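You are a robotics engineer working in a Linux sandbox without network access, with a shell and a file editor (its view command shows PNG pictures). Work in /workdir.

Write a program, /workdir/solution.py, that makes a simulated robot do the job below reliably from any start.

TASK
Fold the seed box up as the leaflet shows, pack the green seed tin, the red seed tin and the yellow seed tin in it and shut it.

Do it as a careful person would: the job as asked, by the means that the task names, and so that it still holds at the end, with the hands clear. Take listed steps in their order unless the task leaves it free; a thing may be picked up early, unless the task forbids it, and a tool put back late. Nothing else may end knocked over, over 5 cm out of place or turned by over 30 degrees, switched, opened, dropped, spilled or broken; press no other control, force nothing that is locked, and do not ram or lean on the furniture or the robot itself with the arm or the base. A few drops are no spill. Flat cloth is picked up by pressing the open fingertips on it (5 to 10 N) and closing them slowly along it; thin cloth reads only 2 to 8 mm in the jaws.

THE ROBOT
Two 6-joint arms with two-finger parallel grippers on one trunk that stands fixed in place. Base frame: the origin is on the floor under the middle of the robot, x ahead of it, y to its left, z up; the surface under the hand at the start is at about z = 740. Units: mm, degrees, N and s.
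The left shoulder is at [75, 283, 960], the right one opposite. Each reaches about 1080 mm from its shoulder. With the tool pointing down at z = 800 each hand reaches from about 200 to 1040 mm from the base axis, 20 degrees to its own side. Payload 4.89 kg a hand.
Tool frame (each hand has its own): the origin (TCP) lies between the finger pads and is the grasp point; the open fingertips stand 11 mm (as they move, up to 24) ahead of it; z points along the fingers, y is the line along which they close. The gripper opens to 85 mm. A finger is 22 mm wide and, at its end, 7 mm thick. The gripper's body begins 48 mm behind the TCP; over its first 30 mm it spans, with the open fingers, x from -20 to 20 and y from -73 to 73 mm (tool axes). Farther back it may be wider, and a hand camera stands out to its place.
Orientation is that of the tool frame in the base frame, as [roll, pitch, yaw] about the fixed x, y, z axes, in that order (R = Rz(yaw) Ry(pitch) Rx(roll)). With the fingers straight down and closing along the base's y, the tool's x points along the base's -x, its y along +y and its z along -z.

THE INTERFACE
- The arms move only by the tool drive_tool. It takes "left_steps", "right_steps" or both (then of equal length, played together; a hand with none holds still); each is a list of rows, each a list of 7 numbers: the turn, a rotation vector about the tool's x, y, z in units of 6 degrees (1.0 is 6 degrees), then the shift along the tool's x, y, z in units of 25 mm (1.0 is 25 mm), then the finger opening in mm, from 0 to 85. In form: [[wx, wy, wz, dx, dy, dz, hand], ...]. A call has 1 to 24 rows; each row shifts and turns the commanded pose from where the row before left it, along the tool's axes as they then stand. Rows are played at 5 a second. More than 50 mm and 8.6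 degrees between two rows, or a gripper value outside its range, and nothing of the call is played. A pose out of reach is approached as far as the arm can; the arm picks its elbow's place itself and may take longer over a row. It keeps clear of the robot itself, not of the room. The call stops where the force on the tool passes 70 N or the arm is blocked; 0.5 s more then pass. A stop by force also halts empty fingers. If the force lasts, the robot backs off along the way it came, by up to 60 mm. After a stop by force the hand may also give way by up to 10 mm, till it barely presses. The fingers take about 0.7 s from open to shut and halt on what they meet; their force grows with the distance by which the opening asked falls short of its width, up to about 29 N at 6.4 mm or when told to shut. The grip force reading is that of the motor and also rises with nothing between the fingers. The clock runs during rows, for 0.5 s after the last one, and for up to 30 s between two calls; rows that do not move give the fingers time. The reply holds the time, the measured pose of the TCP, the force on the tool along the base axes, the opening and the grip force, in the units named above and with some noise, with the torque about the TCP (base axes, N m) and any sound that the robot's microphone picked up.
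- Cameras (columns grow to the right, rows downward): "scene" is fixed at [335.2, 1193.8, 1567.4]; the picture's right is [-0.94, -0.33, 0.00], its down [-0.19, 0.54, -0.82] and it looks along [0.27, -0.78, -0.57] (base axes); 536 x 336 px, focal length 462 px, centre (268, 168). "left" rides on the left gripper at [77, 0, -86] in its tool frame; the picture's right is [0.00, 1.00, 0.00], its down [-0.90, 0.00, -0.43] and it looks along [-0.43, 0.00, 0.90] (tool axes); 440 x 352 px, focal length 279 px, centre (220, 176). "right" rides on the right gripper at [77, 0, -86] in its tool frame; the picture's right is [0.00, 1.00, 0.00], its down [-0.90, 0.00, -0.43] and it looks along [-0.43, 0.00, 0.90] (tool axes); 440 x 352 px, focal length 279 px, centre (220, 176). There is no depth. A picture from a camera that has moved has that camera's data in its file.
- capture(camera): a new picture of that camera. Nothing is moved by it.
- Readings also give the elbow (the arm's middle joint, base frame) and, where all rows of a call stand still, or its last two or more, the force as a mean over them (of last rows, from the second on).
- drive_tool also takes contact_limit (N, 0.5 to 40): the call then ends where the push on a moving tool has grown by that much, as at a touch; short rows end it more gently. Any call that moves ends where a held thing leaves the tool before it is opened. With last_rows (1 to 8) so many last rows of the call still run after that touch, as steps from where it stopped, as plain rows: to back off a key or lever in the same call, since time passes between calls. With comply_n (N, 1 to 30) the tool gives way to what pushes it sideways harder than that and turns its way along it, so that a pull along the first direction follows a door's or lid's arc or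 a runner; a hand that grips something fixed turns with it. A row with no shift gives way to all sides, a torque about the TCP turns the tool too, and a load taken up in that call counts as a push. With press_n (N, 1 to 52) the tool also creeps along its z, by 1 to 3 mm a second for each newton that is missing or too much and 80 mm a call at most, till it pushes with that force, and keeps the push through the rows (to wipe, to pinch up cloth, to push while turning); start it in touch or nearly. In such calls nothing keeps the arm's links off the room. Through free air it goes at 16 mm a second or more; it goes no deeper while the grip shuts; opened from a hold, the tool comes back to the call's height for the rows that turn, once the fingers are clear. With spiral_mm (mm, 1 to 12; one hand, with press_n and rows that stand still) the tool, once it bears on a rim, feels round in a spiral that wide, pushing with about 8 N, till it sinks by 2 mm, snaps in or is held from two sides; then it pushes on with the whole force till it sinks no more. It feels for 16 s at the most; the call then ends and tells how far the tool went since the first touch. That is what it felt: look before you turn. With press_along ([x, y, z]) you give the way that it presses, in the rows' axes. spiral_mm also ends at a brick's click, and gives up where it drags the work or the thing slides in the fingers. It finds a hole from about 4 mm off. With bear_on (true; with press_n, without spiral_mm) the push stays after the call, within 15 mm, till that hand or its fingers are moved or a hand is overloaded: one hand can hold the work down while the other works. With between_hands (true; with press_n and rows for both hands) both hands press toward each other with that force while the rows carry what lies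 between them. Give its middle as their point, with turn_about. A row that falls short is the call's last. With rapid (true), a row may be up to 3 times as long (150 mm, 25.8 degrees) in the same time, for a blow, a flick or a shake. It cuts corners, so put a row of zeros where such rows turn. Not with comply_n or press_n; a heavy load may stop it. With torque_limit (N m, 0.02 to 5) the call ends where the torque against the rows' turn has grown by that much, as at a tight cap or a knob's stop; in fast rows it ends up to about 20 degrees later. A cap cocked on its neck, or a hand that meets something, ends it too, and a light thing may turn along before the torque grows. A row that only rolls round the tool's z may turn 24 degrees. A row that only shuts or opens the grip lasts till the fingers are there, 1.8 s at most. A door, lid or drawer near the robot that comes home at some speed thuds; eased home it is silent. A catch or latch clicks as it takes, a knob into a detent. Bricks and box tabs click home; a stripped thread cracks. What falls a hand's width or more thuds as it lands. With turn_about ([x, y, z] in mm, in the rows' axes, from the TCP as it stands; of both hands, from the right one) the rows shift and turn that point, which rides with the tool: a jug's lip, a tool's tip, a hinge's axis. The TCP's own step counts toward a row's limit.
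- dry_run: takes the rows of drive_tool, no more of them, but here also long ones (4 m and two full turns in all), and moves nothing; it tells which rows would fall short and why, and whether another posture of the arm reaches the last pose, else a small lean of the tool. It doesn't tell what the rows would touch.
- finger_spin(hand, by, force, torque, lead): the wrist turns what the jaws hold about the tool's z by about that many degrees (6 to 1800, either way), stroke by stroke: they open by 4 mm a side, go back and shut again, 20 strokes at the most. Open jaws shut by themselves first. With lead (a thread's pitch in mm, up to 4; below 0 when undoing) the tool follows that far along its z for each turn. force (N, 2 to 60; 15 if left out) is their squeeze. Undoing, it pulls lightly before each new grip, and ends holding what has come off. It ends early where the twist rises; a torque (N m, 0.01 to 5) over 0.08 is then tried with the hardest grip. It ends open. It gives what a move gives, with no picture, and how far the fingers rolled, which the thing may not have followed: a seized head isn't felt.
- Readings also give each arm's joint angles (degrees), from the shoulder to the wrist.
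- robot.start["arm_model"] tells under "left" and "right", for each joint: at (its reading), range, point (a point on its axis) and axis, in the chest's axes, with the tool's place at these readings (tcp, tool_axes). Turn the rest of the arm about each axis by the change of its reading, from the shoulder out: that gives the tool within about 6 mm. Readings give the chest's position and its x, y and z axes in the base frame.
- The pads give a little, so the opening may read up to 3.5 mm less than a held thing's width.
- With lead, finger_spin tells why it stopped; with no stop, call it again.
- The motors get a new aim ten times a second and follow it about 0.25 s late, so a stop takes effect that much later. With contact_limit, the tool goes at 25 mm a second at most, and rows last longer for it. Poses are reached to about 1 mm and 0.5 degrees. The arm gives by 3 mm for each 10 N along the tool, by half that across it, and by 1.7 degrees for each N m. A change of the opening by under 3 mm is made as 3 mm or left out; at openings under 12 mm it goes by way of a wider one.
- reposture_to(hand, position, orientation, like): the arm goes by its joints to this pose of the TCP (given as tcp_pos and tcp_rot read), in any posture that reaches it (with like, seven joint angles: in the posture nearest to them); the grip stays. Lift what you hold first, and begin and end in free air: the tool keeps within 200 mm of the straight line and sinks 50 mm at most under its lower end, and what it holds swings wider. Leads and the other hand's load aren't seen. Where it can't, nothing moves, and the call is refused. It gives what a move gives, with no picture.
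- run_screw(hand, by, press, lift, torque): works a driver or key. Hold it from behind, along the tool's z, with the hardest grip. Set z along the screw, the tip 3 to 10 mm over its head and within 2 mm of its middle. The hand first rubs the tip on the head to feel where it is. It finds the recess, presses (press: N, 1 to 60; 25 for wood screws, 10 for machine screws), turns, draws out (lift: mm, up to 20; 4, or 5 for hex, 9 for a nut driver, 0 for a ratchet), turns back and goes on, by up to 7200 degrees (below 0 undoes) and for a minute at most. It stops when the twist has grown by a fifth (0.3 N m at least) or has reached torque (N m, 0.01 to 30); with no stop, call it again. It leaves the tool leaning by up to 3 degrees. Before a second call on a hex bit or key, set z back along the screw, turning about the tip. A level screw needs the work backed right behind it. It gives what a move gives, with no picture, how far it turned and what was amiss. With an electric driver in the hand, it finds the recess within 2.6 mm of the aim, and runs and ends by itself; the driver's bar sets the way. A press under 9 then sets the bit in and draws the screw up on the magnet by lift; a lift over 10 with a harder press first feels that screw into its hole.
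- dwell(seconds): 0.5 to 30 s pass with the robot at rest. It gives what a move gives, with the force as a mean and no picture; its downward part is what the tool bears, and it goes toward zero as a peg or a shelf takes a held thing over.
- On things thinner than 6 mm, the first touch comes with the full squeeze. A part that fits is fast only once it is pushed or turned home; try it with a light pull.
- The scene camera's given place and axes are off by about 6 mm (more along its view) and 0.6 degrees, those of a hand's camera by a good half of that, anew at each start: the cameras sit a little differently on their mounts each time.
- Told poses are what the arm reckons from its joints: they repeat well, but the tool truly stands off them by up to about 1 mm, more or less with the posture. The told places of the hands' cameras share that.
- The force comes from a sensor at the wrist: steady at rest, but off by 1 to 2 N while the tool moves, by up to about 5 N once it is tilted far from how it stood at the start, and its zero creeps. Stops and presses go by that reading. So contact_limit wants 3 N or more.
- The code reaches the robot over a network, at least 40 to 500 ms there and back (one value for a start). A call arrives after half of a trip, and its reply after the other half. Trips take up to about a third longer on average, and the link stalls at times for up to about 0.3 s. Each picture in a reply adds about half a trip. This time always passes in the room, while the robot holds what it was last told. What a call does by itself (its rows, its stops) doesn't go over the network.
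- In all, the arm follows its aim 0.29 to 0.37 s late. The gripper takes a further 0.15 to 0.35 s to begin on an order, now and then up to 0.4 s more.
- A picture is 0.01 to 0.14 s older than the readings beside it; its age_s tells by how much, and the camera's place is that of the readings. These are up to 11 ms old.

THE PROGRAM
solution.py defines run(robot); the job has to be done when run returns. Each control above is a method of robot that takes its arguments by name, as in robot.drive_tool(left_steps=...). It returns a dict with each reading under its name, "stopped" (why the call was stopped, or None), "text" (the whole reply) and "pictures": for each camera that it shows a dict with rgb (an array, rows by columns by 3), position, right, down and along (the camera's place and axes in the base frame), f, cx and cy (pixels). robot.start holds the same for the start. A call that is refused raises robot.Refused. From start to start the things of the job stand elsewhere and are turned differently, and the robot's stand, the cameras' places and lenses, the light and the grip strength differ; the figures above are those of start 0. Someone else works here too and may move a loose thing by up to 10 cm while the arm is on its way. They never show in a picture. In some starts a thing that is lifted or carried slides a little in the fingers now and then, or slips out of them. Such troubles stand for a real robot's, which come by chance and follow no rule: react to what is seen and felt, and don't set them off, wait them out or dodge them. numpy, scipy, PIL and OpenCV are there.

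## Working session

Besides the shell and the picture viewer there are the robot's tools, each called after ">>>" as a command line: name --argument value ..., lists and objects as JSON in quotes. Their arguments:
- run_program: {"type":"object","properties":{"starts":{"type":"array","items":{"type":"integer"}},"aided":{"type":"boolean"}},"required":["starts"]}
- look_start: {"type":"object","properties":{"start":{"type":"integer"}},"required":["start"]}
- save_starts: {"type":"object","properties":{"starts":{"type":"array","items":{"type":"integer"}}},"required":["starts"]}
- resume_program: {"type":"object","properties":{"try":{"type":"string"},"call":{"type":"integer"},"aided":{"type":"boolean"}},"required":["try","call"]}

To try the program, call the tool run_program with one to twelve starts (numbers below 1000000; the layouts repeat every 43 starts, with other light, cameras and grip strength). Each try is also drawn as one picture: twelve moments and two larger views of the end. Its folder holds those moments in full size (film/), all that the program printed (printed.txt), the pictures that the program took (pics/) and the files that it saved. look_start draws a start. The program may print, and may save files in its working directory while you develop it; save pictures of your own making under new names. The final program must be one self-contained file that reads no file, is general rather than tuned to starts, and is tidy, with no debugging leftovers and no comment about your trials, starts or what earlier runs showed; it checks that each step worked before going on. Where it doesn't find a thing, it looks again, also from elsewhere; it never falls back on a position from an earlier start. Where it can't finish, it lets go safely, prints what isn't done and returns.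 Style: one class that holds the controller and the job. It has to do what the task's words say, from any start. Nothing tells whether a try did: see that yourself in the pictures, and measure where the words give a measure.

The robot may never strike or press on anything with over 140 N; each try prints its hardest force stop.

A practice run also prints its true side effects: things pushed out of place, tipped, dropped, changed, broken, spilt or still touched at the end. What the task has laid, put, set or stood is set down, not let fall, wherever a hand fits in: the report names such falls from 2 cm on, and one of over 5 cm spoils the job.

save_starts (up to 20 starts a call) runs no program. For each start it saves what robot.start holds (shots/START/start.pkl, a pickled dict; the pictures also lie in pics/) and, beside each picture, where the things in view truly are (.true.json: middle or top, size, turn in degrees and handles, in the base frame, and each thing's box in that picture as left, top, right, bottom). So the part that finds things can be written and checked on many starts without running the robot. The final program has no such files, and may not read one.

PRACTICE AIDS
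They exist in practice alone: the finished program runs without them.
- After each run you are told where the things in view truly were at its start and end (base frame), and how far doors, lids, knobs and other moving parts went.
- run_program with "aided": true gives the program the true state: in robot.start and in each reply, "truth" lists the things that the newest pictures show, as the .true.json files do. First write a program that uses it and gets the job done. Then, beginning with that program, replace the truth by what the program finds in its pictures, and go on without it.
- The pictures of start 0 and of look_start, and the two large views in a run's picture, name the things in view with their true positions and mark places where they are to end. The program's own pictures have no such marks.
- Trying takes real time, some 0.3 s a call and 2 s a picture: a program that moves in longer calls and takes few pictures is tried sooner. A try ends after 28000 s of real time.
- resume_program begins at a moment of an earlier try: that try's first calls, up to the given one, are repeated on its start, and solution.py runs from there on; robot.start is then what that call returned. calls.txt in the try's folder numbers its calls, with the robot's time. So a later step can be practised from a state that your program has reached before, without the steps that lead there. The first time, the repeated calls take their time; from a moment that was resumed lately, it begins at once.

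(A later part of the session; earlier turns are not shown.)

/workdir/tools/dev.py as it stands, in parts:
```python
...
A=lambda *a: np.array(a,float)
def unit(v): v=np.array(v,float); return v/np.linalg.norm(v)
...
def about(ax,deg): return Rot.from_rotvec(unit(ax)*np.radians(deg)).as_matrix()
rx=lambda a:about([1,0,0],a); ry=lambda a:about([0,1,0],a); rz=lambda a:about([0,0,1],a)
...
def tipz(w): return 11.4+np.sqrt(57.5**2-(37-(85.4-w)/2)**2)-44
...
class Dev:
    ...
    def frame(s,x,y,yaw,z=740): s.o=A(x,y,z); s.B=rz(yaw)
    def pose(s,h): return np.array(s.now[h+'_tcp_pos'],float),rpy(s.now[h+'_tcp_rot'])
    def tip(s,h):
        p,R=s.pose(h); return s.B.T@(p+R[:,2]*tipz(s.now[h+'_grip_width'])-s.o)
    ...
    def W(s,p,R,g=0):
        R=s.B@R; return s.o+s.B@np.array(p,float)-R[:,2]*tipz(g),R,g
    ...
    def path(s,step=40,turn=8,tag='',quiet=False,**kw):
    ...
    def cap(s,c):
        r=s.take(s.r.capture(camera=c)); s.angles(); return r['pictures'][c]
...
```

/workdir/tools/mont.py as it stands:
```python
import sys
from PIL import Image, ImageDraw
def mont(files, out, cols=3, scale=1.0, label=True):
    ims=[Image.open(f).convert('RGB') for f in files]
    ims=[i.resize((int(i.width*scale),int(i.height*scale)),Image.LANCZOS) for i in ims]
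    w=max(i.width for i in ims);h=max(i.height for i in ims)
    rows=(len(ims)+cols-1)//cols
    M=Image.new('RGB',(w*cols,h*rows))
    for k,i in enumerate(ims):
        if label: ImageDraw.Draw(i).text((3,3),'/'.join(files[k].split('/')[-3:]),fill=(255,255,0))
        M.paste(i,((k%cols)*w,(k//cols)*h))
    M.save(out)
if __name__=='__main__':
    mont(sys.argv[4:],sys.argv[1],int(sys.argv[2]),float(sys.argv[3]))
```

>>> resume_program --try "runs/004_start10" --call 21 --aided true

```text
start 10: the program ran to its end; ended at 99 s after 27 calls; force stops 0; side effects: seedbox is still touched; picture: runs/007_start10/film.png
truly, at the start (base frame, mm): seed box middle [707.0, 12.0, 741.0], turned 0.0 degrees; seed tin middle [604.0, -266.0, 749.0], turned 28.0 degrees; seed box inside top [707.0, 13.0, 743.0], turned 0.0 degrees; seed tin middle [945.0, -106.0, 749.0], turned -3.0 degrees; seed tin middle [936.0, -251.0, 749.0], turned 124.0 degrees; seed box left back ear middle [586.0, 129.0, 741.0], turned to 0.0 degrees (shut 90.0, open 0.0); seed box left lid wing middle [596.0, 245.0, 741.0], turned to 0.0 degrees (shut 90.0, open 0.0); seed box inner wall middle [706.0, -163.0, 741.0], turned to -0.0 degrees (shut 90.0, open 0.0); seed box wall top middle [707.0, -134.0, 741.0], turned to -0.0 degrees (shut 90.0, open 0.0); seed box left front ear middle [585.0, -105.0, 741.0], turned to -0.0 degrees (shut 90.0, open 0.0); seed box front wall middle [707.0, -106.0, 741.0], turned to -0.0 degrees (shut 90.0, open 0.0); seed box left side middle [585.0, 12.0, 741.0], turned to 0.0 degrees (shut 90.0, open 0.0); seed box back wall middle [708.0, 129.0, 741.0], turned to -0.0 degrees (shut 90.0, open 0.0); seed box lid middle [708.0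, 241.0, 741.0], turned to 0.0 degrees (shut 90.0, open 0.0); seed box lid flap middle [709.0, 349.0, 741.0], turned to 0.0 degrees (shut 90.0, open 0.0); seed box right front ear middle [829.0, -106.0, 741.0], turned to -0.0 degrees (shut 90.0, open 0.0)
truly, at the end (base frame, mm): seed box middle [718.0, 13.0, 741.0], turned 2.0 degrees; seed box inside top [718.0, 15.0, 743.0], turned 2.0 degrees; seed tin middle [945.0, -106.0, 749.0], turned -3.0 degrees; seed tin middle [936.0, -251.0, 749.0], turned 124.0 degrees; seed box left side middle [617.0, 10.0, 767.0], turned to 80.5 degrees (shut 90.0, open 0.0); seed box back wall middle [714.0, 130.0, 742.0], turned to 0.4 degrees (shut 90.0, open 0.0); seed box left front ear middle [616.0, -107.0, 766.0], turned to -10.0 degrees (shut 90.0, open 0.0); seed box right back ear middle [836.0, 134.0, 742.0], turned to 0.3 degrees (shut 90.0, open 0.0); seed box right side middle [840.0, 17.0, 742.0], turned to 0.2 degrees (shut 90.0, open 0.0); seed box left back ear middle [609.0, 126.0, 766.0], turned to -10.0 degrees (shut 90.0, open 0.0); seed box lid middle [711.0, 242.0, 742.0], turned to -0.4 degrees (shut 90.0, open 0.0); seed box front wall middle [722.0, -104.0, 742.0], turned to 0.2 degrees (shut 90.0, open 0.0); seed box right lid wing middle [822.0, 249.0, 742.0], turned to 0.0 degrees (shut 90.0, open 0.0); seed box right front ear middle [844.0, -101.0, 742.0], turned to -0.0 degrees (shut 90.0, open 0.0); seed box wall top middle [723.0, -133.0, 742.0], turned to -0.0 degrees (shut 90.0, open 0.0); seed box left lid wing middle [599.0, 242.0, 742.0], turned to -0.0 degrees (shut 90.0, open 0.0)
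truly, parts that move: seed box left back ear turns from 90 (shut) to 0 (open) degrees: 0 at the start, -27.9 to 0.3 on the way, -10 at the end; seed box left lid wing turns from 90 (shut) to 0 (open) degrees: 0 at the start, 0 to 0 on the way, -0 at the end; seed box inner wall turns from 90 (shut) to 0 (open) degrees: -0 at the start, -0 to -0 on the way, -0 at the end; seed box wall top turns from 90 (shut) to 0 (open) degrees: -0 at the start, -0 to -0 on the way, -0 at the end; seed box left front ear turns from 90 (shut) to 0 (open) degrees: -0 at the start, -27.9 to -0 on the way, -10 at the end; seed box front wall turns from 90 (shut) to 0 (open) degrees: -0 at the start, -0 to 0.4 on the way, 0.2 at the end; seed box left side turns from 90 (shut) to 0 (open) degrees: 0 at the start, 0 to 146.7 on the way, 80.5 at the end; seed box back wall turns from 90 (shut) to 0 (open) degrees: -0 at the start, -0 to 0.4 on the way, 0.4 at the end
] w0.0 [715.0, 13.0, 741.0] 1.0 t0 LS=28.9
  44.5 lift 40 |l F[ 6.5  2.3 44.1] |r tip[-137.3  -21.3   33.2] err[0. 0. 0.] F[-18.9  -4.6  10.4] w0.0 [715.0, 13.0, 741.0] 1.0 t0 LS=42.1
  45.5 off |l F[ 5.4  2.2 45.3] |r tip[-150.7  -20.1   30.8] err[ 6.3  1.  -2.4] F[-0.   0.3 -0.2] w0.0 [715.0, 13.0, 741.0] 1.0 t0 LS=16.0
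  49.2 wait |l F[ 5.2  2.  45.2] |r F[0.2 0.2 0.4] [715.0, 13.0, 741.0] 1.0 t0 LS=16.0
  50.2 low |l F[ 5.   2.4 45.1] |r tip[-158.6  -18.7    0.3] err[ 6.1  1.2 -2.7] F[ 0.7 -0.8  0.5] w0.0 [715.0, 13.0, 741.0] 1.0 t0 LS=16.0
  52.7 push -150 |l F[10.7  2.6 42.3] |r tip[-152.8  -19.4    6.4] err[-2.6  0.6 -1.6] F[-27.9  -5.6   8.2] w0.0 [717.0, 13.0, 741.0] 1.0 t0 LS=20.8
  54.9 push -140 |l F[12.5  4.  43.9] |r tip[-136.5  -17.9   14.4] err[ 3.2  1.9 -0.6] F[-11.    0.8   4.9] w0.0 [719.0, 13.0, 741.0] 2.0 t0 LS=50.0
  57.3 push -125 |l F[12.   3.8 44.7] |r tip[-120.   -18.3   20.2] err[ 4.7  1.5 -1.8] F[-5.6  1.8  0.8] w0.0 [719.0, 13.0, 741.0] 2.0 t0 LS=71.7
  58.9   back |l F[11.7  4.1 44.7] |r tip[-153.   -18.5   19.3] err[ 6.6  1.3 -2.7] F[-0.1 -0.3 -0.5] w0.0 [719.0, 13.0, 741.0] 2.0 t0 LS=35.1
  62.8 push -109 |l F[11.5  3.9 44.6] |r tip[-104.8  -18.8   27.2] err[ 4.   1.  -2.8] F[-6.2  1.4  0. ] w0.0 [719.0, 13.0, 741.0] 2.0 t0 LS=90.3
  64.8   back |l F[11.6  3.9 44.6] |r tip[-153.5  -18.7   27.3] err[ 6.1  1.1 -2.7] F[-0.4  0.5  0.3] w0.0 [719.0, 13.0, 741.0] 2.0 t0 LS=45.3
  69.5 push -95 |l F[12.7  1.6 44.7] |r tip[-91.5 -18.7  27. ] err[ 3.3  1.1 -3. ] F[-6.6  1.   0.2] w0.0 [719.0, 13.0, 741.0] 2.0 t0 LS=116.2
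  71.7   back |l F[12.5  1.5 44.5] |r tip[-154.2  -19.5   27.2] err[ 5.4  0.3 -2.8] F[ 0.3 -0.2 -0.1] w0.0 [719.0, 13.0, 741.0] 2.0 t0 LS=59.7
  76.9 push -85 |l F[12.1  1.6 44.6] |r tip[-81.1 -18.4  26.9] err[ 3.6  1.4 -1.1] F[-4.6  0.7  1.2] w0.0 [718.0, 13.0, 741.0] 2.0 t0 LS=132.3
  79.3   back |l F[11.4  1.7 44.9] |r tip[-155.4  -19.4   24.9] err[ 4.2  0.4 -3.1] F[-0.4  0.  -0.2] w0.0 [718.0, 13.0, 741.0] 2.0 t0 LS=69.1
  85.8 push -75 |l F[11.6  1.5 44.5] |r tip[-72.7 -18.2  22.1] err[2.2 1.6 0.1] F[-12.5   0.4   7.2] w0.0 [718.0, 13.0, 741.0] 2.0 t0 LS=146.7
  88.4   back |l F[10.9  1.7 44.8] |r tip[-153.9  -19.3   18.5] err[ 5.7  0.5 -3.5] F[0.4 0.3 0.1] w0.0 [718.0, 13.0, 741.0] 2.0 t0 LS=80.5
  99.0 wait |l F[ 9.6  1.7 45.4] |r F[0.2 0.1 0.2] [718.0, 13.0, 741.0] 2.0 t0 LS=80.5
       ([718.0, 13.0, 741.0], 2.0, 0) BW=0 FW=0 LBE=-10 LFE=-10 LLW=-0 LS=80 L=-0 RBE=0 RFE=-0 RLW=0 RS=0 WT=-0
121.30015516281128
```

```bash
cd /workdir; head -14 $(ls -d runs/* | tail -1)/printed.txt
```

```text
  33.8 hold |l tip[20.  50.3  1.7] err[0. 0. 0.] F[-12.6   1.3  45.4] w0.0 |r F[-0.2 -1.   0.6] [707.0, 12.0, 741.0] 0.0 t0 LS=0.1
  35.6 ready |l F[-12.3   1.3  45.7] |r tip[-159.8  -19.4   -0.9] err[ 0.2  0.7 -0.4] F[-0.3  0.6 -0.4] w0.0 [707.0, 12.0, 741.0] 0.0 t0 LS=0.1
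       ([707.0, 12.0, 741.0], 0.0, 0) BW=0 FW=-0 LBE=0 LFE=-0 LLW=0 LS=0 L=-0 RBE=0 RFE=-0 RLW=0 RS=0 WT=-0
  37.6 edge |l F[-1.1  0.5 43.5] |r tip[-154.3  -20.4   -0.9] err[0. 0. 0.] F[-18.   -4.    5.1] w0.0 [711.0, 12.0, 741.0] 0.0 t0 LS=0.0
  39.0 lift 6 |l F[ 1.4  0.5 43.1] |r tip[-152.9  -20.7    1.8] err[0. 0. 0.] F[-17.3  -3.9  -0.5] w0.0 [712.0, 12.0, 741.0] 0.0 t0 LS=3.2
  40.3 lift 12 |l F[ 3.6  1.3 43.1] |r tip[-151.   -21.1    6.3] err[0. 0. 0.] F[-19.2  -3.   -1.1] w0.0 [713.0, 12.0, 741.0] 1.0 t0 LS=8.3
  41.7 lift 20 |l F[ 5.7  1.6 42.4] |r tip[-148.9  -21.4   13.2] err[0. 0. 0.] F[-20.4  -3.8   0. ] w0.0 [714.0, 12.0, 741.0] 1.0 t0 LS=16.0
  43.1 lift 30 |l F[ 6.2  2.4 43.9] |r tip[-144.1  -21.2   23.7] err[0. 0. 0.] F[-21.5  -6.8   5.5] w0.0 [715.0, 13.0, 741.0] 1.0 t0 LS=28.9
  44.5 lift 40 |l F[ 6.5  2.3 44.1] |r tip[-137.3  -21.3   33.2] err[0. 0. 0.] F[-18.9  -4.6  10.4] w0.0 [715.0, 13.0, 741.0] 1.0 t0 LS=42.1
  45.5 off |l F[ 5.4  2.2 45.3] |r tip[-150.7  -20.1   30.8] err[ 6.3  1.  -2.4] F[-0.   0.3 -0.2] w0.0 [715.0, 13.0, 741.0] 1.0 t0 LS=16.0
  49.2 wait |l F[ 5.2  2.  45.2] |r F[0.2 0.2 0.4] [715.0, 13.0, 741.0] 1.0 t0 LS=16.0
  50.2 low |l F[ 5.   2.4 45.1] |r tip[-158.6  -18.7    0.3] err[ 6.1  1.2 -2.7] F[ 0.7 -0.8  0.5] w0.0 [715.0, 13.0, 741.0] 1.0 t0 LS=16.0
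  52.7 push -150 |l F[10.7  2.6 42.3] |r tip[-152.8  -19.4    6.4] err[-2.6  0.6 -1.6] F[-27.9  -5.6   8.2] w0.0 [717.0, 13.0, 741.0] 1.0 t0 LS=20.8
  54.9 push -140 |l F[12.5  4.  43.9] |r tip[-136.5  -17.9   14.4] err[ 3.2  1.9 -0.6] F[-11.    0.8   4.9] w0.0 [719.0, 13.0, 741.0] 2.0 t0 LS=50.0
```

```bash
cd /workdir
cat > tools/model.py <<'E'
import numpy as np
from dev import *
def arm(h,p,R):
    """returns dict of joint points, reach margin, joint angles"""
    sg=1 if h=='left' else -1
    S=A(60,420*sg,960); w2=p-242*R[:,2]
    d=w2[:2]-S[:2]; r=np.hypot(*d)
    a=np.arctan2(d[1],d[0])+sg*np.arcsin(min(1,134/r))
    f=A(np.cos(a),np.sin(a),0); n=A(-np.sin(a),np.cos(a),0)
    d5=unit(np.cross(R[:,2],n))
    w1=w2-100*d5; w1b=w1+sg*127*n
    q=A((w1-S)@f,w1[2]-S[2]); L=np.hypot(*q)
    c=np.clip((425**2+L*L-392.2**2)/(2*425*L),-1,1); e=np.arctan2(q[1],q[0])+np.arccos(c)
    E=S+425*(np.cos(e)*f+np.sin(e)*A(0,0,1))
    j6=np.degrees(np.arctan2(-R[:,1]@d5*-1,-R[:,0]@d5))
    return dict(S=S,E=E,w1b=w1b,w1=w1,w2=w2,n=n*sg,d5=d5,margin=817.2-L,j6=j6,j5=np.degrees(np.arccos(R[:,2]@n)))
def seg(a,b,r,k=None):
    k=k or int(np.linalg.norm(b-a)/(r*0.7))+2
    return [np.r_[a+(b-a)*t,r] for t in np.linspace(0,1,k)]
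def hand_local(w):
    t=tipz(w); s=[]; yr=37-(85.4-w)/2; dz=t-11.4
    phi=np.radians(46*(85-w)/85)
    for sy in (1,-1):
        y0=w/2
        for x in (-7.7,0,7.7): s+=seg(A(x,sy*(y0+3.3),t-3.3),A(x,sy*(y0+3.3),t-37),3.3)
        s+=seg(A(0,sy*(y0+7),t-11),A(0,sy*(y0+7),t-37),6)
        fj=A(0,sy*(13.2+yr),t-44.5); fo=A(0,sy*(31.2+yr),t-51)
        dj=A(0,sy*(30.6+31.5*np.cos(phi)+3.7*np.sin(phi)),-83+31.5*np.sin(phi)-3.7*np.cos(phi))
        for x in (-13,13): s+=seg(fj+A(x,0,0),A(x,sy*13.2,-77),6.5)
        for x in (-7,7): s+=seg(fj+A(x,0,0),fo+A(x,0,0),7)+seg(fo+A(x,0,0),dj+A(x,0,0),7)+seg(dj+A(x,0,0),A(x,sy*30,-83),8)
    s+=seg(A(0,0,-100),A(0,0,-200),40)
    s+=[A(-38,0,-88,20),A(-38,0,-105,20),A(83,0,-98,23),A(55,0,-115,12)]
    return np.array(s)
def spheres(h,p,R,w):
    L=hand_local(w); G=np.c_[L[:,:3]@R.T+p,L[:,3]]
    a=arm(h,p,R); z=R[:,2]
    s=seg(a['w2']+45*z,a['w2']-15*z,44)+seg(a['w2'],a['w1']-15*a['d5'],44)+seg(a['w1'],a['w1b']+15*a['n'],44)+seg(a['w1b'],a['E'],45)+seg(a['E'],a['E']-135*a['n'],62)+seg(a['E']-135*a['n'],a['S']-135*a['n'],58)
    return G,np.array(s),a
def gap(a,b): return (np.linalg.norm(a[:,None,:3]-b[None,:,:3],axis=2)-a[:,None,3]-b[None,:,3]).min()
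def check(l,r):
    Gl,Al,al=spheres('left',*l); Gr,Ar,ar=spheres('right',*r)
    return dict(gap=gap(np.r_[Gl,Al],np.r_[Gr,Ar]),ml=al['margin'],mr=ar['margin'],jl=al['j6'],jr=ar['j6'],low=min((Al[:,2]-Al[:,3]).min(),(Ar[:,2]-Ar[:,3]).min())-740)
if __name__=='__main__':
    for h,p,R in (('left',A(590.9,343.9,1075.4),D),('right',A(659.1,-238.4,971.9),D),('left',A(900.2,150.1,959.1),ry(-30)@D),('right',A(795,69.7,820),ry(10)@D),('right',A(930.2,5.7,986.9),ry(-20.8)@D),('right',A(773.2,110,819.1),ry(9.2)@D)):
        print(arm(h,p,R))
E
cd tools; python3 model.py
```

```text
{'S': array([ 60., 420., 960.]), 'E': array([  92.6,  423.6, 1383.7]), 'w1b': array([ 477.5,  459.1, 1317.4]), 'w1': array([ 491.5,  332.9, 1317.4]), 'w2': array([ 590.9,  343.9, 1317.4]), 'n': array([-0.1,  1. ,  0. ]), 'd5': array([1. , 0.1, 0. ]), 'margin': np.float64(266.2359318823029), 'j6': np.float64(6.311211973526441), 'j5': np.float64(90.0)}
{'S': array([  60., -420.,  960.]), 'E': array([ 206.6, -408.5, 1358.8]), 'w1b': array([ 569.4, -372.9, 1213.9]), 'w1': array([ 559.4, -246.3, 1213.9]), 'w2': array([ 659.1, -238.4, 1213.9]), 'n': array([ 0.1, -1. , -0. ]), 'd5': array([1. , 0.1, 0. ]), 'margin': np.float64(246.14241837239422), 'j6': np.float64(4.50331156054236), 'j5': np.float64(90.0)}
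{'S': array([ 60., 420., 960.]), 'E': array([ 357.6,  364.7, 1258.3]), 'w1b': array([ 716.9,  290.8, 1119.3]), 'w1': array([ 693.7,  166. , 1119.3]), 'w2': array([ 779.2,  150.1, 1168.7]), 'n': array([0.2, 1. , 0. ]), 'd5': array([ 0.9, -0.2,  0.5]), 'margin': np.float64(129.07172844801596), 'j6': np.float64(-9.13962355019694), 'j5': np.float64(84.76024200255449)}
{'S': array([  60., -420.,  960.]), 'E': array([ 445. , -250. , 1019.4]), 'w1b': array([ 798. ,  -86.4, 1074.2]), 'w1': array([ 746.7,   29.8, 1074.2]), 'w2': array([ 837. ,   69.7, 1058.3]), 'n': array([ 0.4, -0.9, -0. ]), 'd5': array([ 0.9,  0.4, -0.2]), 'margin': np.float64(-0.727552721091115), 'j6': np.float64(23.508505754039934), 'j5': np.float64(85.97677126107457)}
{'S': array([  60., -420.,  960.]), 'E': array([ 445.1, -280.9, 1074. ]), 'w1b': array([ 798.8, -145.7, 1179.5]), 'w1': array([ 755.7,  -26.3, 1179.5]), 'w2': array([ 844.3,    5.7, 1213.1]), 'n': array([ 0.3, -0.9, -0. ]), 'd5': array([0.9, 0.3, 0.3]), 'margin': np.float64(-0.8559031241293269), 'j6': np.float64(18.65485122972627), 'j5': np.float64(96.92781413332845)}
{'S': array([  60., -420.,  960.]), 'E': array([ 435.8, -230.2, 1018.3]), 'w1b': array([ 780.8,  -48. , 1072.3]), 'w1': array([ 723.6,   65.4, 1072.3]), 'w2': array([ 811.9,  110. , 1058. ]), 'n': array([ 0.5, -0.9, -0. ]), 'd5': array([ 0.9,  0.4, -0.1]), 'margin': np.float64(-1.666405465030607), 'j6': np.float64(26.506330109476313), 'j5': np.float64(85.8656060241495)}
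```

```bash
cd /workdir; cat > tools/boxm.py <<'E'
import numpy as np
from dev import A, about, rz
# name: parent, pivot (flat), outward direction, outline (flat u,v)
def mir(P,su,sv=1): return [(su*u,sv*v) for u,v in P]
PAN={'base':(None,(0,0),(0,0),[(-96.5,-91.6),(96.5,-91.6),(96.5,91.4),(-96.5,91.4)]),
 'front wall':('base',(0,-91.6),(0,-1),[(-97,-91.6),(97,-91.6),(97,-142.5),(-97,-142.5)]),
 'wall top':('front wall',(0,-142.5),(0,-1),[(-95,-142.5),(95,-142.5),(95,-149.5),(-95,-149.5)]),
 'inner wall':('wall top',(0,-149.5),(0,-1),[(-94.5,-149.5),(94.5,-149.5),(91.5,-199.3),(-91.5,-199.3)]),
 'back wall':('base',(0,91.4),(0,1),[(-97,91.4),(97,91.4),(97,142.4),(-97,142.4)]),
 'lid':('back wall',(0,142.4),(0,1),[(-92,142.4),(92,142.4),(92,315.6),(-92,315.6)]),
 'lid flap':('lid',(0,315.6),(0,1),[(-87.5,315.6),(87.5,315.6),(75,358),(-75,358)])}
for n,s in (('left',-1),('right',1)):
    PAN[n+' side']=('base',(s*96.5,0),(s,0),mir([(96.5,-88.3),(147.5,-88.3),(147.5,88.3),(96.5,88.3)],s))
    for e,t in (('front',-1),('back',1)):
        PAN[f'{n} {e} ear']=(n+' side',(s*122.8,t*88.3),(0,t),mir([(99.5,88.3),(146,88.3),(146,126),(136,146.3),(99.5,146.3)],s,t))
    PAN[n+' lid wing']=('lid',(s*92,229.2),(s,0),mir([(92,148),(107,157),(120,172),(132,193),(132,291),(92,307)],s))
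def fk(ang):
    T={}
    for n,(par,piv,out,_) in PAN.items():
        if par is None: T[n]=(np.eye(3),np.zeros(3)); continue
        R0,t0=T[par]; c=A(*piv,1.5); R=about(np.cross(A(*out,0),A(0,0,1)),ang.get(n,0))
        T[n]=(R0@R,R0@(c-R@c)+t0)
    return T
def true_frame(truth):
    ang={n:x['now'] for n,x in truth.items() if 'now' in x}; T=fk(ang)
    a=[A(0,0)];b=[np.array(truth['seed box']['centre'][:2])]
    for n,x in truth.items():
        if 'pivot' not in x: continue
        p=PAN[n][0]; ok=True
        while p!='base':
            ok&=p in ang; p=PAN[p][0]
        if ok:
            R,t=T[n]; a.append((R@A(*PAN[n][1],1.5)+t)[:2]); b.append(np.array(x['pivot'][:2]))
    a=np.array(a);b=np.array(b); am,bm=a.mean(0),b.mean(0); a=a-am;b=b-bm
    y=np.degrees(np.arctan2((a[:,0]*b[:,1]-a[:,1]*b[:,0]).sum(),(a*b).sum())) if len(a)>2 else truth['seed box']['yaw']
    o=bm-rz(y)[:2,:2]@am
    return o[0],o[1],y
E
cat > tools/prims.py <<'E'
from dev import *
from boxm import *
Z=A(0,0,1)
def other(h): return 'left' if h=='right' else 'right'
sin=lambda a:np.sin(np.radians(a)); cos=lambda a:np.cos(np.radians(a))
class P(Dev):
    def sync(s):
        if 'seed box' in s.truth: s.frame(*true_frame(s.truth))
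    def resync(s,h,f0=0):
        p,R=s.pose(h); F=np.array(s.now[h+'_contact_force'])-f0
        s.aim[h]=(p-F*A(.33,.33,.25),R)
    def C(s,p,R,c,g=0):
        return s.W(np.array(p,float)-R@A(c[0],c[1],0),R,g)
    def at(s,h,c):
        return s.tip(h)+s.B.T@s.pose(h)[1]@A(c[0],c[1],0)
    def up(s,h,z=90):
        p,R=s.aim[h]; s.path(**{h:(p+Z*max(0,z-s.tip(h)[2]),R,s.g[h])},quiet=True); 
    def hold(s,h,u,v,R,n=40,z=3):
        s.path(**{h:[s.W([u,v,80],R),s.W([u,v,z+4],R)]},quiet=True)
        s.path(**{h:[s.W([u,v,z+2],R)]*6},press_n=n,along=[0,0,-1],bear_on=True,tag='hold')
    def release(s,h,z=90):
        p,R=s.pose(h); F=np.array(s.now[h+'_contact_force'])
        s.resync(h); s.path(**{h:[(p+Z*2,R,0),(p+Z*z,R,0)]},quiet=True); s.aim[h]=s.pose(h)
    def lift(s,h,c,e,L,R,cp,N=20,top=36):
        """c hinge point, e outward; cp contact point of the tip"""
        c=A(*c,0); e=A(*e,0)
        s.path(**{h:[s.C(c+e*(L+8)+Z*70,R,cp),s.C(c+e*(L+8)+Z*8,R,cp),s.C(c+e*(L+6)-Z*1.0,R,cp)]},tag='down')
        s.path(**{h:[s.C(c+e*(L-2)-Z*1.0,R,cp)]*7},press_n=N,along=-e,tag='edge')
        t=s.at(h,cp)
        s.path(**{h:[s.C(t+L*(e*(cos(a)-1)+Z*sin(a)),R,cp) for a in np.linspace(0,top,13)[1:]]},press_n=N,along=-e*cos(12)-Z*sin(12),tag='lift')
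        s.resync(h)
    def fold(s,h,c,e,L,R,peak,N=20):
        sx=np.sign(-R[:,0]@A(*e,0)); sy=-np.sign(R[2,1])
        cp=(11*sx,5*sy)
        s.lift(h,c,e,L,R,cp,N)
        s.sync(); c=A(*c,1.5); e=A(*e,0); r=L-13
        pt=lambda a:c+e*(r*cos(a)+1.5*sin(a))+Z*(r*sin(a)-1.5*cos(a))
        s.path(**{h:[s.C(pt(a),R,cp) for a in np.linspace(55,peak,12)]},tag='fold')
        for k in range(2):
            err=pt(peak)-s.at(h,cp); p,Ra=s.aim[h]
            s.path(**{h:(p+s.B@err,Ra,0)},tag='fix')
        s.path(**{h:[s.C(pt(a),R,cp) for a in np.linspace(peak,80,5)[1:]]+[s.C(pt(80)+e*15,R,cp),s.C(pt(80)+e*15+Z*50,R,cp)]},tag='off')
        s.aim[h]=s.pose(h)
    def ear(s,h,su,sv,R,peak=122,r=42,z=12):
        H=A(su*96.5,sv*88.3,z); pt=lambda a:H+r*A(-su*sin(a),sv*cos(a),0)
        s.path(**{h:[s.W(pt(-50)+Z*70,R),s.W(pt(-50),R)]+[s.W(pt(a),R) for a in np.linspace(-35,peak,12)]},tag='ear')
        s.path(**{h:[s.W(pt(a),R) for a in np.linspace(peak,45,4)[1:]]+[s.W(pt(45)+Z*70,R)]},tag='off')
E
cat > exp/e3.py <<'E'
import sys; sys.path.insert(0,'/workdir/tools')
from prims import *
def run(robot):
    d=P(robot); W=d.W; d.watch=('LS','RS'); d.sync()
    RL=rx(-20)@D; RR=rx(20)@D
    d.path(left=W([30,40,120],RL),right=W([-165,-20,120],RR))
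    d.hold('left',50,15,ry(10)@RL)
    d.fold('right',(-96.5,0),(-1,0),51,RR,155)
    d.cap('right')
    d.release('left'); d.sync()
    d.path(left=W([150,30,120],RL))
    d.hold('right',-40,-20,ry(-15)@rx(25)@D)
    d.fold('left',(96.5,10),(1,0),51,RL,155)
    d.cap('left')
    d.watch=('LS','RS','LBE','RBE','LFE','RFE'); d.sync()
    d.ear('left',1,1,RL)
    d.ear('left',-1,1,RL)
    d.cap('left')
    d.release('right'); d.sync()
    d.path(right=W([-130,-130,100],RR))
    d.hold('left',0,40,rx(-25)@D); d.sync()
    d.ear('right',-1,-1,RR)
    d.ear('right',1,-1,RR)
    d.cap('right'); d.cap('scene')
    print(time.time()-d.t0)
E
cp exp/e3.py solution.py
```

```text
(no output)
```

>>> run_program --starts '[10]' --aided true

```text
start 10: the program ran to its end; ended at 76 s after 38 calls; force stops 1, the hardest at 85 N; side effects: seedbox is still touched; picture: runs/008_start10/film.png
truly, at the start (base frame, mm): seed box middle [707.0, 12.0, 741.0], turned 0.0 degrees; seed tin middle [604.0, -266.0, 749.0], turned 28.0 degrees; seed box inside top [707.0, 13.0, 743.0], turned 0.0 degrees; seed tin middle [945.0, -106.0, 749.0], turned -3.0 degrees; seed tin middle [936.0, -251.0, 749.0], turned 124.0 degrees; seed box left back ear middle [586.0, 129.0, 741.0], turned to 0.0 degrees (shut 90.0, open 0.0); seed box left lid wing middle [596.0, 245.0, 741.0], turned to 0.0 degrees (shut 90.0, open 0.0); seed box inner wall middle [706.0, -163.0, 741.0], turned to -0.0 degrees (shut 90.0, open 0.0); seed box wall top middle [707.0, -134.0, 741.0], turned to -0.0 degrees (shut 90.0, open 0.0); seed box left front ear middle [585.0, -105.0, 741.0], turned to -0.0 degrees (shut 90.0, open 0.0); seed box front wall middle [707.0, -106.0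, 741.0], turned to -0.0 degrees (shut 90.0, open 0.0); seed box left side middle [585.0, 12.0, 741.0], turned to 0.0 degrees (shut 90.0, open 0.0); seed box back wall middle [708.0, 129.0, 741.0], turned to -0.0 degrees (shut 90.0, open 0.0); seed box lid middle [708.0, 241.0, 741.0], turned to 0.0 degrees (shut 90.0, open 0.0); seed box lid flap middle [709.0, 349.0, 741.0], turned to 0.0 degrees (shut 90.0, open 0.0); seed box right front ear middle [829.0, -106.0, 741.0], turned to -0.0 degrees (shut 90.0, open 0.0)
truly, at the end (base frame, mm): seed box middle [730.0, 33.0, 741.0], turned 5.0 degrees; seed box inside top [730.0, 35.0, 743.0], turned 5.0 degrees; seed tin middle [945.0, -106.0, 749.0], turned -3.0 degrees; seed tin middle [936.0, -251.0, 749.0], turned 124.0 degrees; seed box left back ear middle [648.0, 125.0, 771.0], turned to 69.6 degrees (shut 90.0, open 0.0); seed box back wall middle [721.0, 150.0, 741.0], turned to 0.0 degrees (shut 90.0, open 0.0); seed box left side middle [630.0, 25.0, 767.0], turned to 81.0 degrees (shut 90.0, open 0.0); seed box wall top middle [742.0, -112.0, 742.0], turned to 0.2 degrees (shut 90.0, open 0.0); seed box right back ear middle [797.0, 138.0, 772.0], turned to 68.5 degrees (shut 90.0, open 0.0); seed box inner wall middle [744.0, -141.0, 742.0], turned to -0.0 degrees (shut 90.0, open 0.0); seed box front wall middle [739.0, -83.0, 741.0], turned to -0.0 degrees (shut 90.0, open 0.0); seed box right front ear middle [851.0, -72.0, 764.0], turned to -22.6 degrees (shut 90.0, open 0.0); seed box right side middle [831.0, 42.0, 767.0], turned to 78.8 degrees (shut 90.0, open 0.0); seed box left front ear middle [654.0, -86.0, 769.0], turned to 30.5 degrees (shut 90.0, open 0.0); seed box lid middle [712.0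, 262.0, 741.0], turned to -0.0 degrees (shut 90.0, open 0.0); seed box left lid wing middle [600.0, 256.0, 742.0], turned to 0.1 degrees (shut 90.0, open 0.0)
truly, parts that move: seed box left back ear turns from 90 (shut) to 0 (open) degrees: 0 at the start, -47.2 to 138.7 on the way, 69.6 at the end; seed box left lid wing turns from 90 (shut) to 0 (open) degrees: 0 at the start, 0 to 0.1 on the way, 0.1 at the end; seed box inner wall turns from 90 (shut) to 0 (open) degrees: -0 at the start, -0 to -0 on the way, -0 at the end; seed box wall top turns from 90 (shut) to 0 (open) degrees: -0 at the start, -0 to 0.2 on the way, 0.2 at the end; seed box left front ear turns from 90 (shut) to 0 (open) degrees: -0 at the start, -47.3 to 30.5 on the way, 30.5 at the end; seed box front wall turns from 90 (shut) to 0 (open) degrees: -0 at the start, -0 to 0.4 on the way, -0 at the end; seed box left side turns from 90 (shut) to 0 (open) degrees: 0 at the start, 0 to 152.2 on the way, 81 at the end; seed box back wall turns from 90 (shut) to 0 (open) degrees: -0 at the start, -0 to 0.3 on the way, 0 at the end
LS=80.5 RS=80.7
       ([710.0, 13.0, 741.0], 0.0, 0) BW=0 FW=0 IW=-0 LBE=-22 LFE=-22 LS=80 RBE=-23 RFE=-23 RS=81 WT=-0
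  48.7 ear |l tip[60.4 66.1 12.4] err[-0.3 -0.   0.4] F[0.2 1.9 0.7] w0.0 |r F[-9.7  1.4 39.9] [711.0, 13.0, 741.0] 0.0 t0 LBE=-22.1 LFE=-22.1 LS=80.5 RBE=137.1 RS=80.4
  50.5 off |l tip[ 66.9 117.7  82.3] err[ 0.2 -0.3  0.3] F[ 0.3  1.  -1.2] w0.0 |r F[-9.1  1.4 39.4] [711.0, 13.0, 741.0] 0.0 t0 LBE=-22.1 LFE=-22.1 LS=80.5 RBE=69.0 RS=78.9
  55.1 ear |l tip[-60.9  65.9  12.8] err[ 0.  -0.1  0.8] F[1.3 1.5 0.2] w0.0 |r F[-8.7 -0.8 39.6] [711.0, 13.0, 741.0] 0.0 t0 LBE=138.7 LFE=-22.1 LS=80.6 RBE=69.0 RS=78.9
  56.8 off |l tip[-67.5 117.7  82.1] err[-0.6 -0.3  0.1] F[ 0.1  0.9 -0.1] w0.0 |r F[-7.9 -1.  38.8] [711.0, 13.0, 741.0] 0.0 t0 LBE=69.9 LFE=-22.1 LS=79.1 RBE=69.0 RS=78.9
       ([711.0, 13.0, 741.0], 0.0, 0) BW=0 FW=0 IW=-0 LBE=70 LFE=-22 LLW=0 LS=79 L=-0 RBE=69 RS=79 WT=-0
  60.3  |l F[1.2 1.  0. ] |r tip[-130.4 -129.3  100. ] err[-0.5  0.6 -0. ] F[-0.9  0.4  0.1] w0.0 [710.0, 13.0, 741.0] 0.0 t0 LBE=69.9 LFE=-22.1 LS=79.1 RBE=69.0 RS=78.9
  64.9 hold |l tip[-0.2 39.4  1.6] err[0. 0. 0.] F[-10.2   2.6  39. ] w0.0 |r F[-0.9  0.7 -1.1] [711.0, 13.0, 741.0] 0.0 t0 LBE=69.9 LFE=-22.1 LS=79.1 RBE=69.0 RFE=-23.0 RS=78.9
  66.5 ear |l F[-4.1  4.1 12.2] |r tip[-126.9 -115.4   41.7] err[0. 0. 0.] F[-0.9 -0.1 -0.5] w0.0 [713.0, 13.0, 741.0] 0.0 t0 LBE=69.8 LFE=-5.1 LS=68.3 RBE=69.0 RFE=-23.0 RS=78.9
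   >> ['stops so far: 1, the hardest at 85 N', 'stopped in row 5 (right hand): the force on the tool passed its limit at 85 N (the reading']
  68.7 off |l F[2.2 3.3 7.2] |r tip[ -66.5 -118.    82. ] err[ 0.3  0.  -0. ] F[-2.   0.4 -0.9] w0.0 [730.0, 34.0, 741.0] 5.0 t0 LBE=69.6 LFE=30.5 LS=81.0 RBE=68.5 RFE=-22.6 RS=78.8
   >> ['stops so far: 1, the hardest at 85 N']
  73.2 ear |l F[1.5 2.6 7.3] |r tip[ 60.9 -65.5  11.8] err[ 0.1  0.6 -0.1] F[-1.8 -0.1 -0.4] w0.0 [730.0, 33.0, 741.0] 5.0 t0 LBE=69.6 LFE=30.5 LS=81.0 RBE=68.5 RFE=-22.6 RS=78.8
   >> ['stops so far: 1, the hardest at 85 N']
  75.0 off |l F[1.6 2.7 6.9] |r tip[  67.3 -118.    81.8] err[ 0.6  0.1 -0.1] F[-0.7  1.1 -0.3] w0.0 [730.0, 33.0, 741.0] 5.0 t0 LBE=69.6 LFE=30.5 LS=81.0 RBE=68.5 RFE=-22.6 RS=78.8
   >> ['stops so far: 1, the hardest at 85 N']
       ([730.0, 33.0, 741.0], 5.0, 0) BW=0 FW=-0 IW=-0 LBE=70 LFE=30 LS=81 L=-0 RBE=68 RFE=-23 RS=79 WT=0
       ([730.0, 33.0, 741.0], 5.0, 0) BW=0 FW=-0 IW=-0 LBE=70 LFE=30 LLW=0 LS=81 L=-0 RBE=68 RFE=-23 RS=79 WT=0
137.6301453113556
```

```bash
cd /workdir; R=$(ls -d runs/* | tail -1); head -n -14 $R/printed.txt;  python3 tools/mont.py tmp/m.png 3 1 $(ls $R/pics/*.png | grep -v 000_)
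```

```text
   2.5  |l tip[ 29.6  40.2 119.8] err[-0.3  0.  -0.1] F[ 0.7  0.4 -0.1] w0.0 |r tip[-166.   -19.9  120. ] err[-0.9  0.2  0.1] F[-0.5 -0.5  0. ] w0.0 [707.0, 12.0, 741.0] 0.0 t0 LS=0.0 RS=0.0
   6.1 hold |l tip[49.5 15.   3.1] err[0. 0. 0.] F[-14.    3.8  40.1] w0.0 |r F[-0.4 -0.7  0.1] [707.0, 12.0, 741.0] 0.0 t0 LS=0.0 RS=0.1
   8.7 down |l F[-13.3   3.7  39.9] |r tip[-164.5    4.2    1.1] err[ 0.  -0.3  0.5] F[-0.8  1.   0.5] w0.0 [708.0, 12.0, 741.0] 0.0 t0 LS=0.0 RS=0.1
  10.9 edge |l F[-0.3  0.4 38.9] |r tip[-153.7    4.9    0.6] err[0. 0. 0.] F[-17.5  -1.6   1.9] w0.0 [712.0, 12.0, 741.0] 0.0 t0 LS=0.0 RS=0.1
  14.1 lift |l F[ 3.1 -0.2 37.9] |r tip[-142.1    5.1   30.3] err[0. 0. 0.] F[-14.6  -1.4   2.3] w0.0 [714.0, 12.0, 741.0] 0.0 t0 LS=36.1 RS=0.1
  17.3 fold |l F[ 0.4  0.9 40.6] |r tip[-74.9   3.8  27.2] err[-1.5 -1.   6.5] F[-8.3  0.8 10.2] w0.0 [714.0, 12.0, 741.0] 0.0 t0 LS=142.1 RS=0.1
  18.2 fix |l F[ 1.   0.9 40.2] |r tip[-72.4   3.6  23.8] err[-0.4 -2.2  9.8] F[-8.6 -4.4 17.6] w0.0 [714.0, 12.0, 741.0] 0.0 t0 LS=147.8 RS=0.1
  19.2 fix |l F[ 0.4  0.8 40.7] |r tip[-71.5   4.1  20.8] err[ 1.7 -2.8 10.2] F[-2.2 -3.7 15. ] w0.0 [714.0, 12.0, 741.0] 0.0 t0 LS=152.2 RS=0.1
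  21.4 off |l F[-0.1  1.1 40.9] |r tip[-131.6    3.6   91.7] err[-1.4 -1.1  1.3] F[-0.7 -0.4 -0.6] w0.0 [714.0, 12.0, 741.0] 0.0 t0 LS=80.5 RS=0.1
       ([714.0, 12.0, 741.0], 0.0, 0) BW=0 FW=0 IW=-0 LBE=-22 LFE=-22 LS=80 L=-0 RBE=0 RFE=0 RS=0 WT=-0
  24.5  |l tip[149.8  29.6 119.9] err[-0.1 -0.3 -0.1] F[0.6 1.1 0.4] w0.0 |r F[-1.  -0.6 -0.8] [712.0, 12.0, 741.0] 0.0 t0 LS=80.5 RS=0.1
  29.1 hold |l F[1.2 0.7 0. ] |r tip[-39.6 -19.5   4.8] err[0. 0. 0.] F[-9.9 -2.1 39.2] w0.0 [712.0, 12.0, 741.0] 0.0 t0 LS=80.5 RS=0.1
  31.8 down |l tip[164.2   5.    1.1] err[-0.3 -0.3  0.4] F[ 0.7  1.8 -0.2] w0.0 |r F[-9.6 -1.9 38.5] [712.0, 12.0, 741.0] 0.0 t0 LS=80.5 RS=0.1
  34.0 edge |l tip[156.2   7.9   4.1] err[0. 0. 0.] F[20.8  2.2  0.1] w0.0 |r F[-13.   -1.   40.7] [710.0, 13.0, 741.0] 0.0 t0 LS=80.5 RS=3.4
  37.1 lift |l tip[143.6   7.7  34.1] err[0. 0. 0.] F[12.1  4.9  3.8] w0.0 |r F[-12.6  -1.3  40.3] [710.0, 13.0, 741.0] 0.0 t0 LS=80.5 RS=41.4
  40.3 fold |l tip[75.4  4.7 26.8] err[ 1.9 -0.5  6.1] F[ 6.4  1.8 13.1] w0.0 |r F[-11.6  -1.1  39.4] [710.0, 13.0, 741.0] 0.0 t0 LS=80.5 RS=142.2
  41.3 fix |l tip[73.2  4.4 23.8] err[ 1.5 -1.3  9.3] F[ 3.3  0.7 20. ] w0.0 |r F[-11.4  -1.   39.3] [710.0, 13.0, 741.0] 0.0 t0 LS=80.5 RS=147.1
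  42.2 fix |l tip[73.   4.7 20.2] err[ 0.9 -1.8  8.8] F[ 0.7 -0.2 18.5] w0.0 |r F[-10.9  -0.5  39.5] [710.0, 13.0, 741.0] 0.0 t0 LS=80.5 RS=151.8
  44.4 off |l tip[130.4   4.9  87.3] err[ 0.1 -0.3 -3.1] F[ 0.5  0.9 -0.2] w0.0 |r F[-11.   -0.7  39.2] [710.0, 13.0, 741.0] 0.0 t0 LS=80.5 RS=80.7
       ([710.0, 13.0, 741.0], 0.0, 0) BW=0 FW=0 IW=-0 LBE=-22 LFE=-22 LS=80 RBE=-23 RFE=-23 RS=81 WT=-0
  48.7 ear |l tip[60.4 66.1 12.4] err[-0.3 -0.   0.4] F[0.2 1.9 0.7] w0.0 |r F[-9.7  1.4 39.9] [711.0, 13.0, 741.0] 0.0 t0 LBE=-22.1 LFE=-22.1 LS=80.5 RBE=137.1 RS=80.4
  50.5 off |l tip[ 66.9 117.7  82.3] err[ 0.2 -0.3  0.3] F[ 0.3  1.  -1.2] w0.0 |r F[-9.1  1.4 39.4] [711.0, 13.0, 741.0] 0.0 t0 LBE=-22.1 LFE=-22.1 LS=80.5 RBE=69.0 RS=78.9
  55.1 ear |l tip[-60.9  65.9  12.8] err[ 0.  -0.1  0.8] F[1.3 1.5 0.2] w0.0 |r F[-8.7 -0.8 39.6] [711.0, 13.0, 741.0] 0.0 t0 LBE=138.7 LFE=-22.1 LS=80.6 RBE=69.0 RS=78.9
  56.8 off |l tip[-67.5 117.7  82.1] err[-0.6 -0.3  0.1] F[ 0.1  0.9 -0.1] w0.0 |r F[-7.9 -1.  38.8] [711.0, 13.0, 741.0] 0.0 t0 LBE=69.9 LFE=-22.1 LS=79.1 RBE=69.0 RS=78.9
```

View /workdir/tmp/m.png

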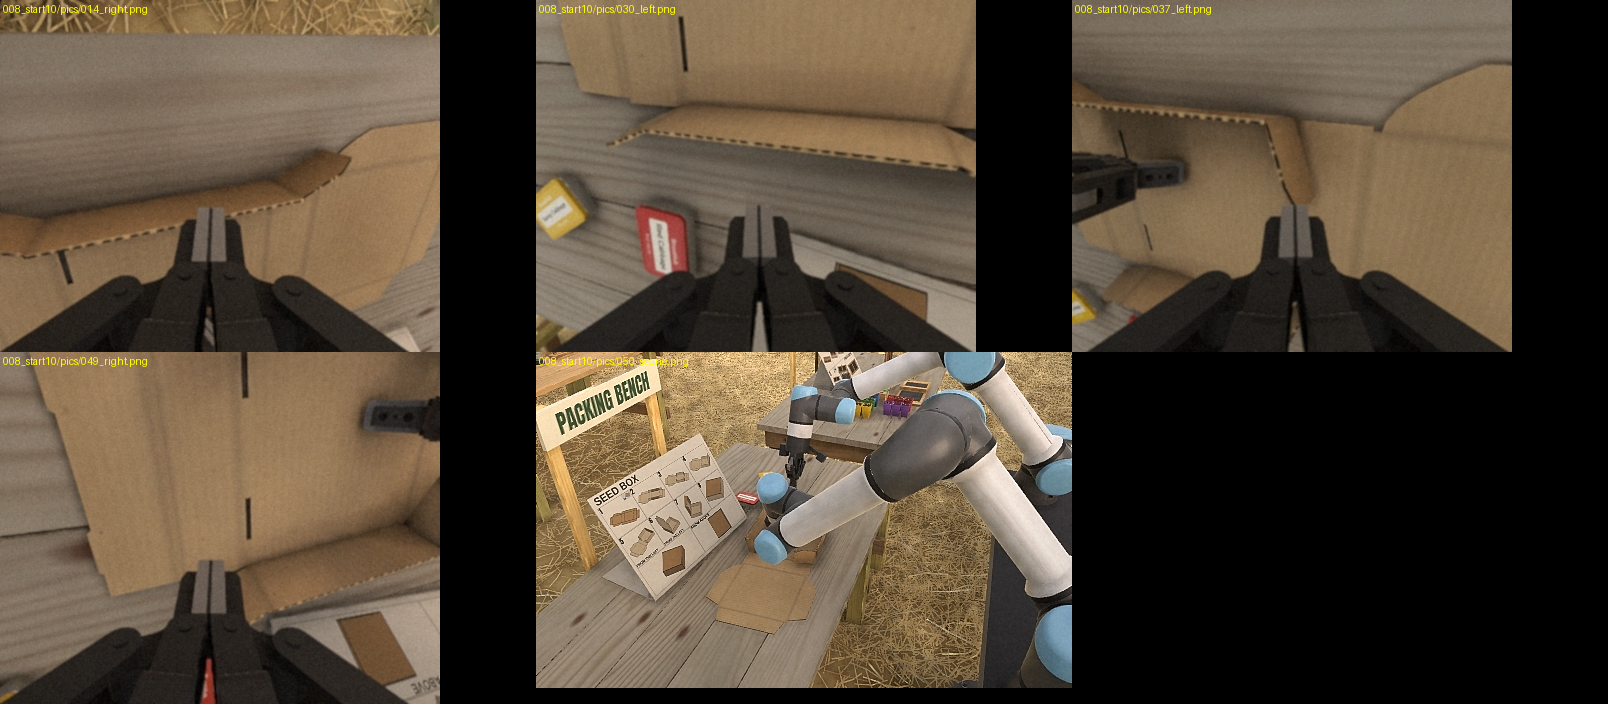

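```bash
cd /workdir; grep -n " 60.3 s\| 64.9 s" runs/008_start10/calls.txt; python3 - <<'E'
s=open('tools/prims.py').read()
s=s.replace("s.W(pt(-50)+Z*70,R),s.W(pt(-50),R)]+[s.W(pt(a),R) for a in np.linspace(-35,peak,12)]","s.W(H+A(su*58,sv*35,70),R),s.W(H+A(su*58,sv*35,0),R)]+[s.W(pt(a),R) for a in np.linspace(-35,peak,12)]")
open('tools/prims.py','w').write(s)
E
cat > exp/e4.py <<'E'
import sys; sys.path.insert(0,'/workdir/tools')
from prims import *
def run(robot):
    d=P(robot); W=d.W; d.watch=('LS','RS','LFE','RFE'); d.cap('scene'); d.sync()
    RL=rx(-20)@D; RR=rx(20)@D
    d.hold('left',0,40,rx(-25)@D,30); d.sync()
    d.ear('right',-1,-1,RR,128)
    d.ear('right',1,-1,RR,128)
    R=rx(0)@D
    d.path(right=W([0,-208,80],R))
    d.cap('right'); d.sync(); d.watch=('LS','RS','LFE','RFE','FW','WT','IW')
    d.lift('right',(0,-91.6),(0,-1),108,R,(0,7),N=12,top=40)
    d.cap('right')
    c=A(0,-91.6,1.5); e=A(0,-1,0); r=92
    pt=lambda a:c+e*(r*cos(a)+1.5*sin(a))+Z*(r*sin(a)-1.5*cos(a))
    for a in (55,70,85,95):
        d.path(right=d.C(pt(a),R,(0,7)),step=10,tag=f'fw {a}')
    d.cap('right'); d.cap('left')
    print(time.time()-d.t0)
E
cp exp/e4.py solution.py
```

```text
30:30 60.3 s drive_tool
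32:32 64.9 s drive_tool
```

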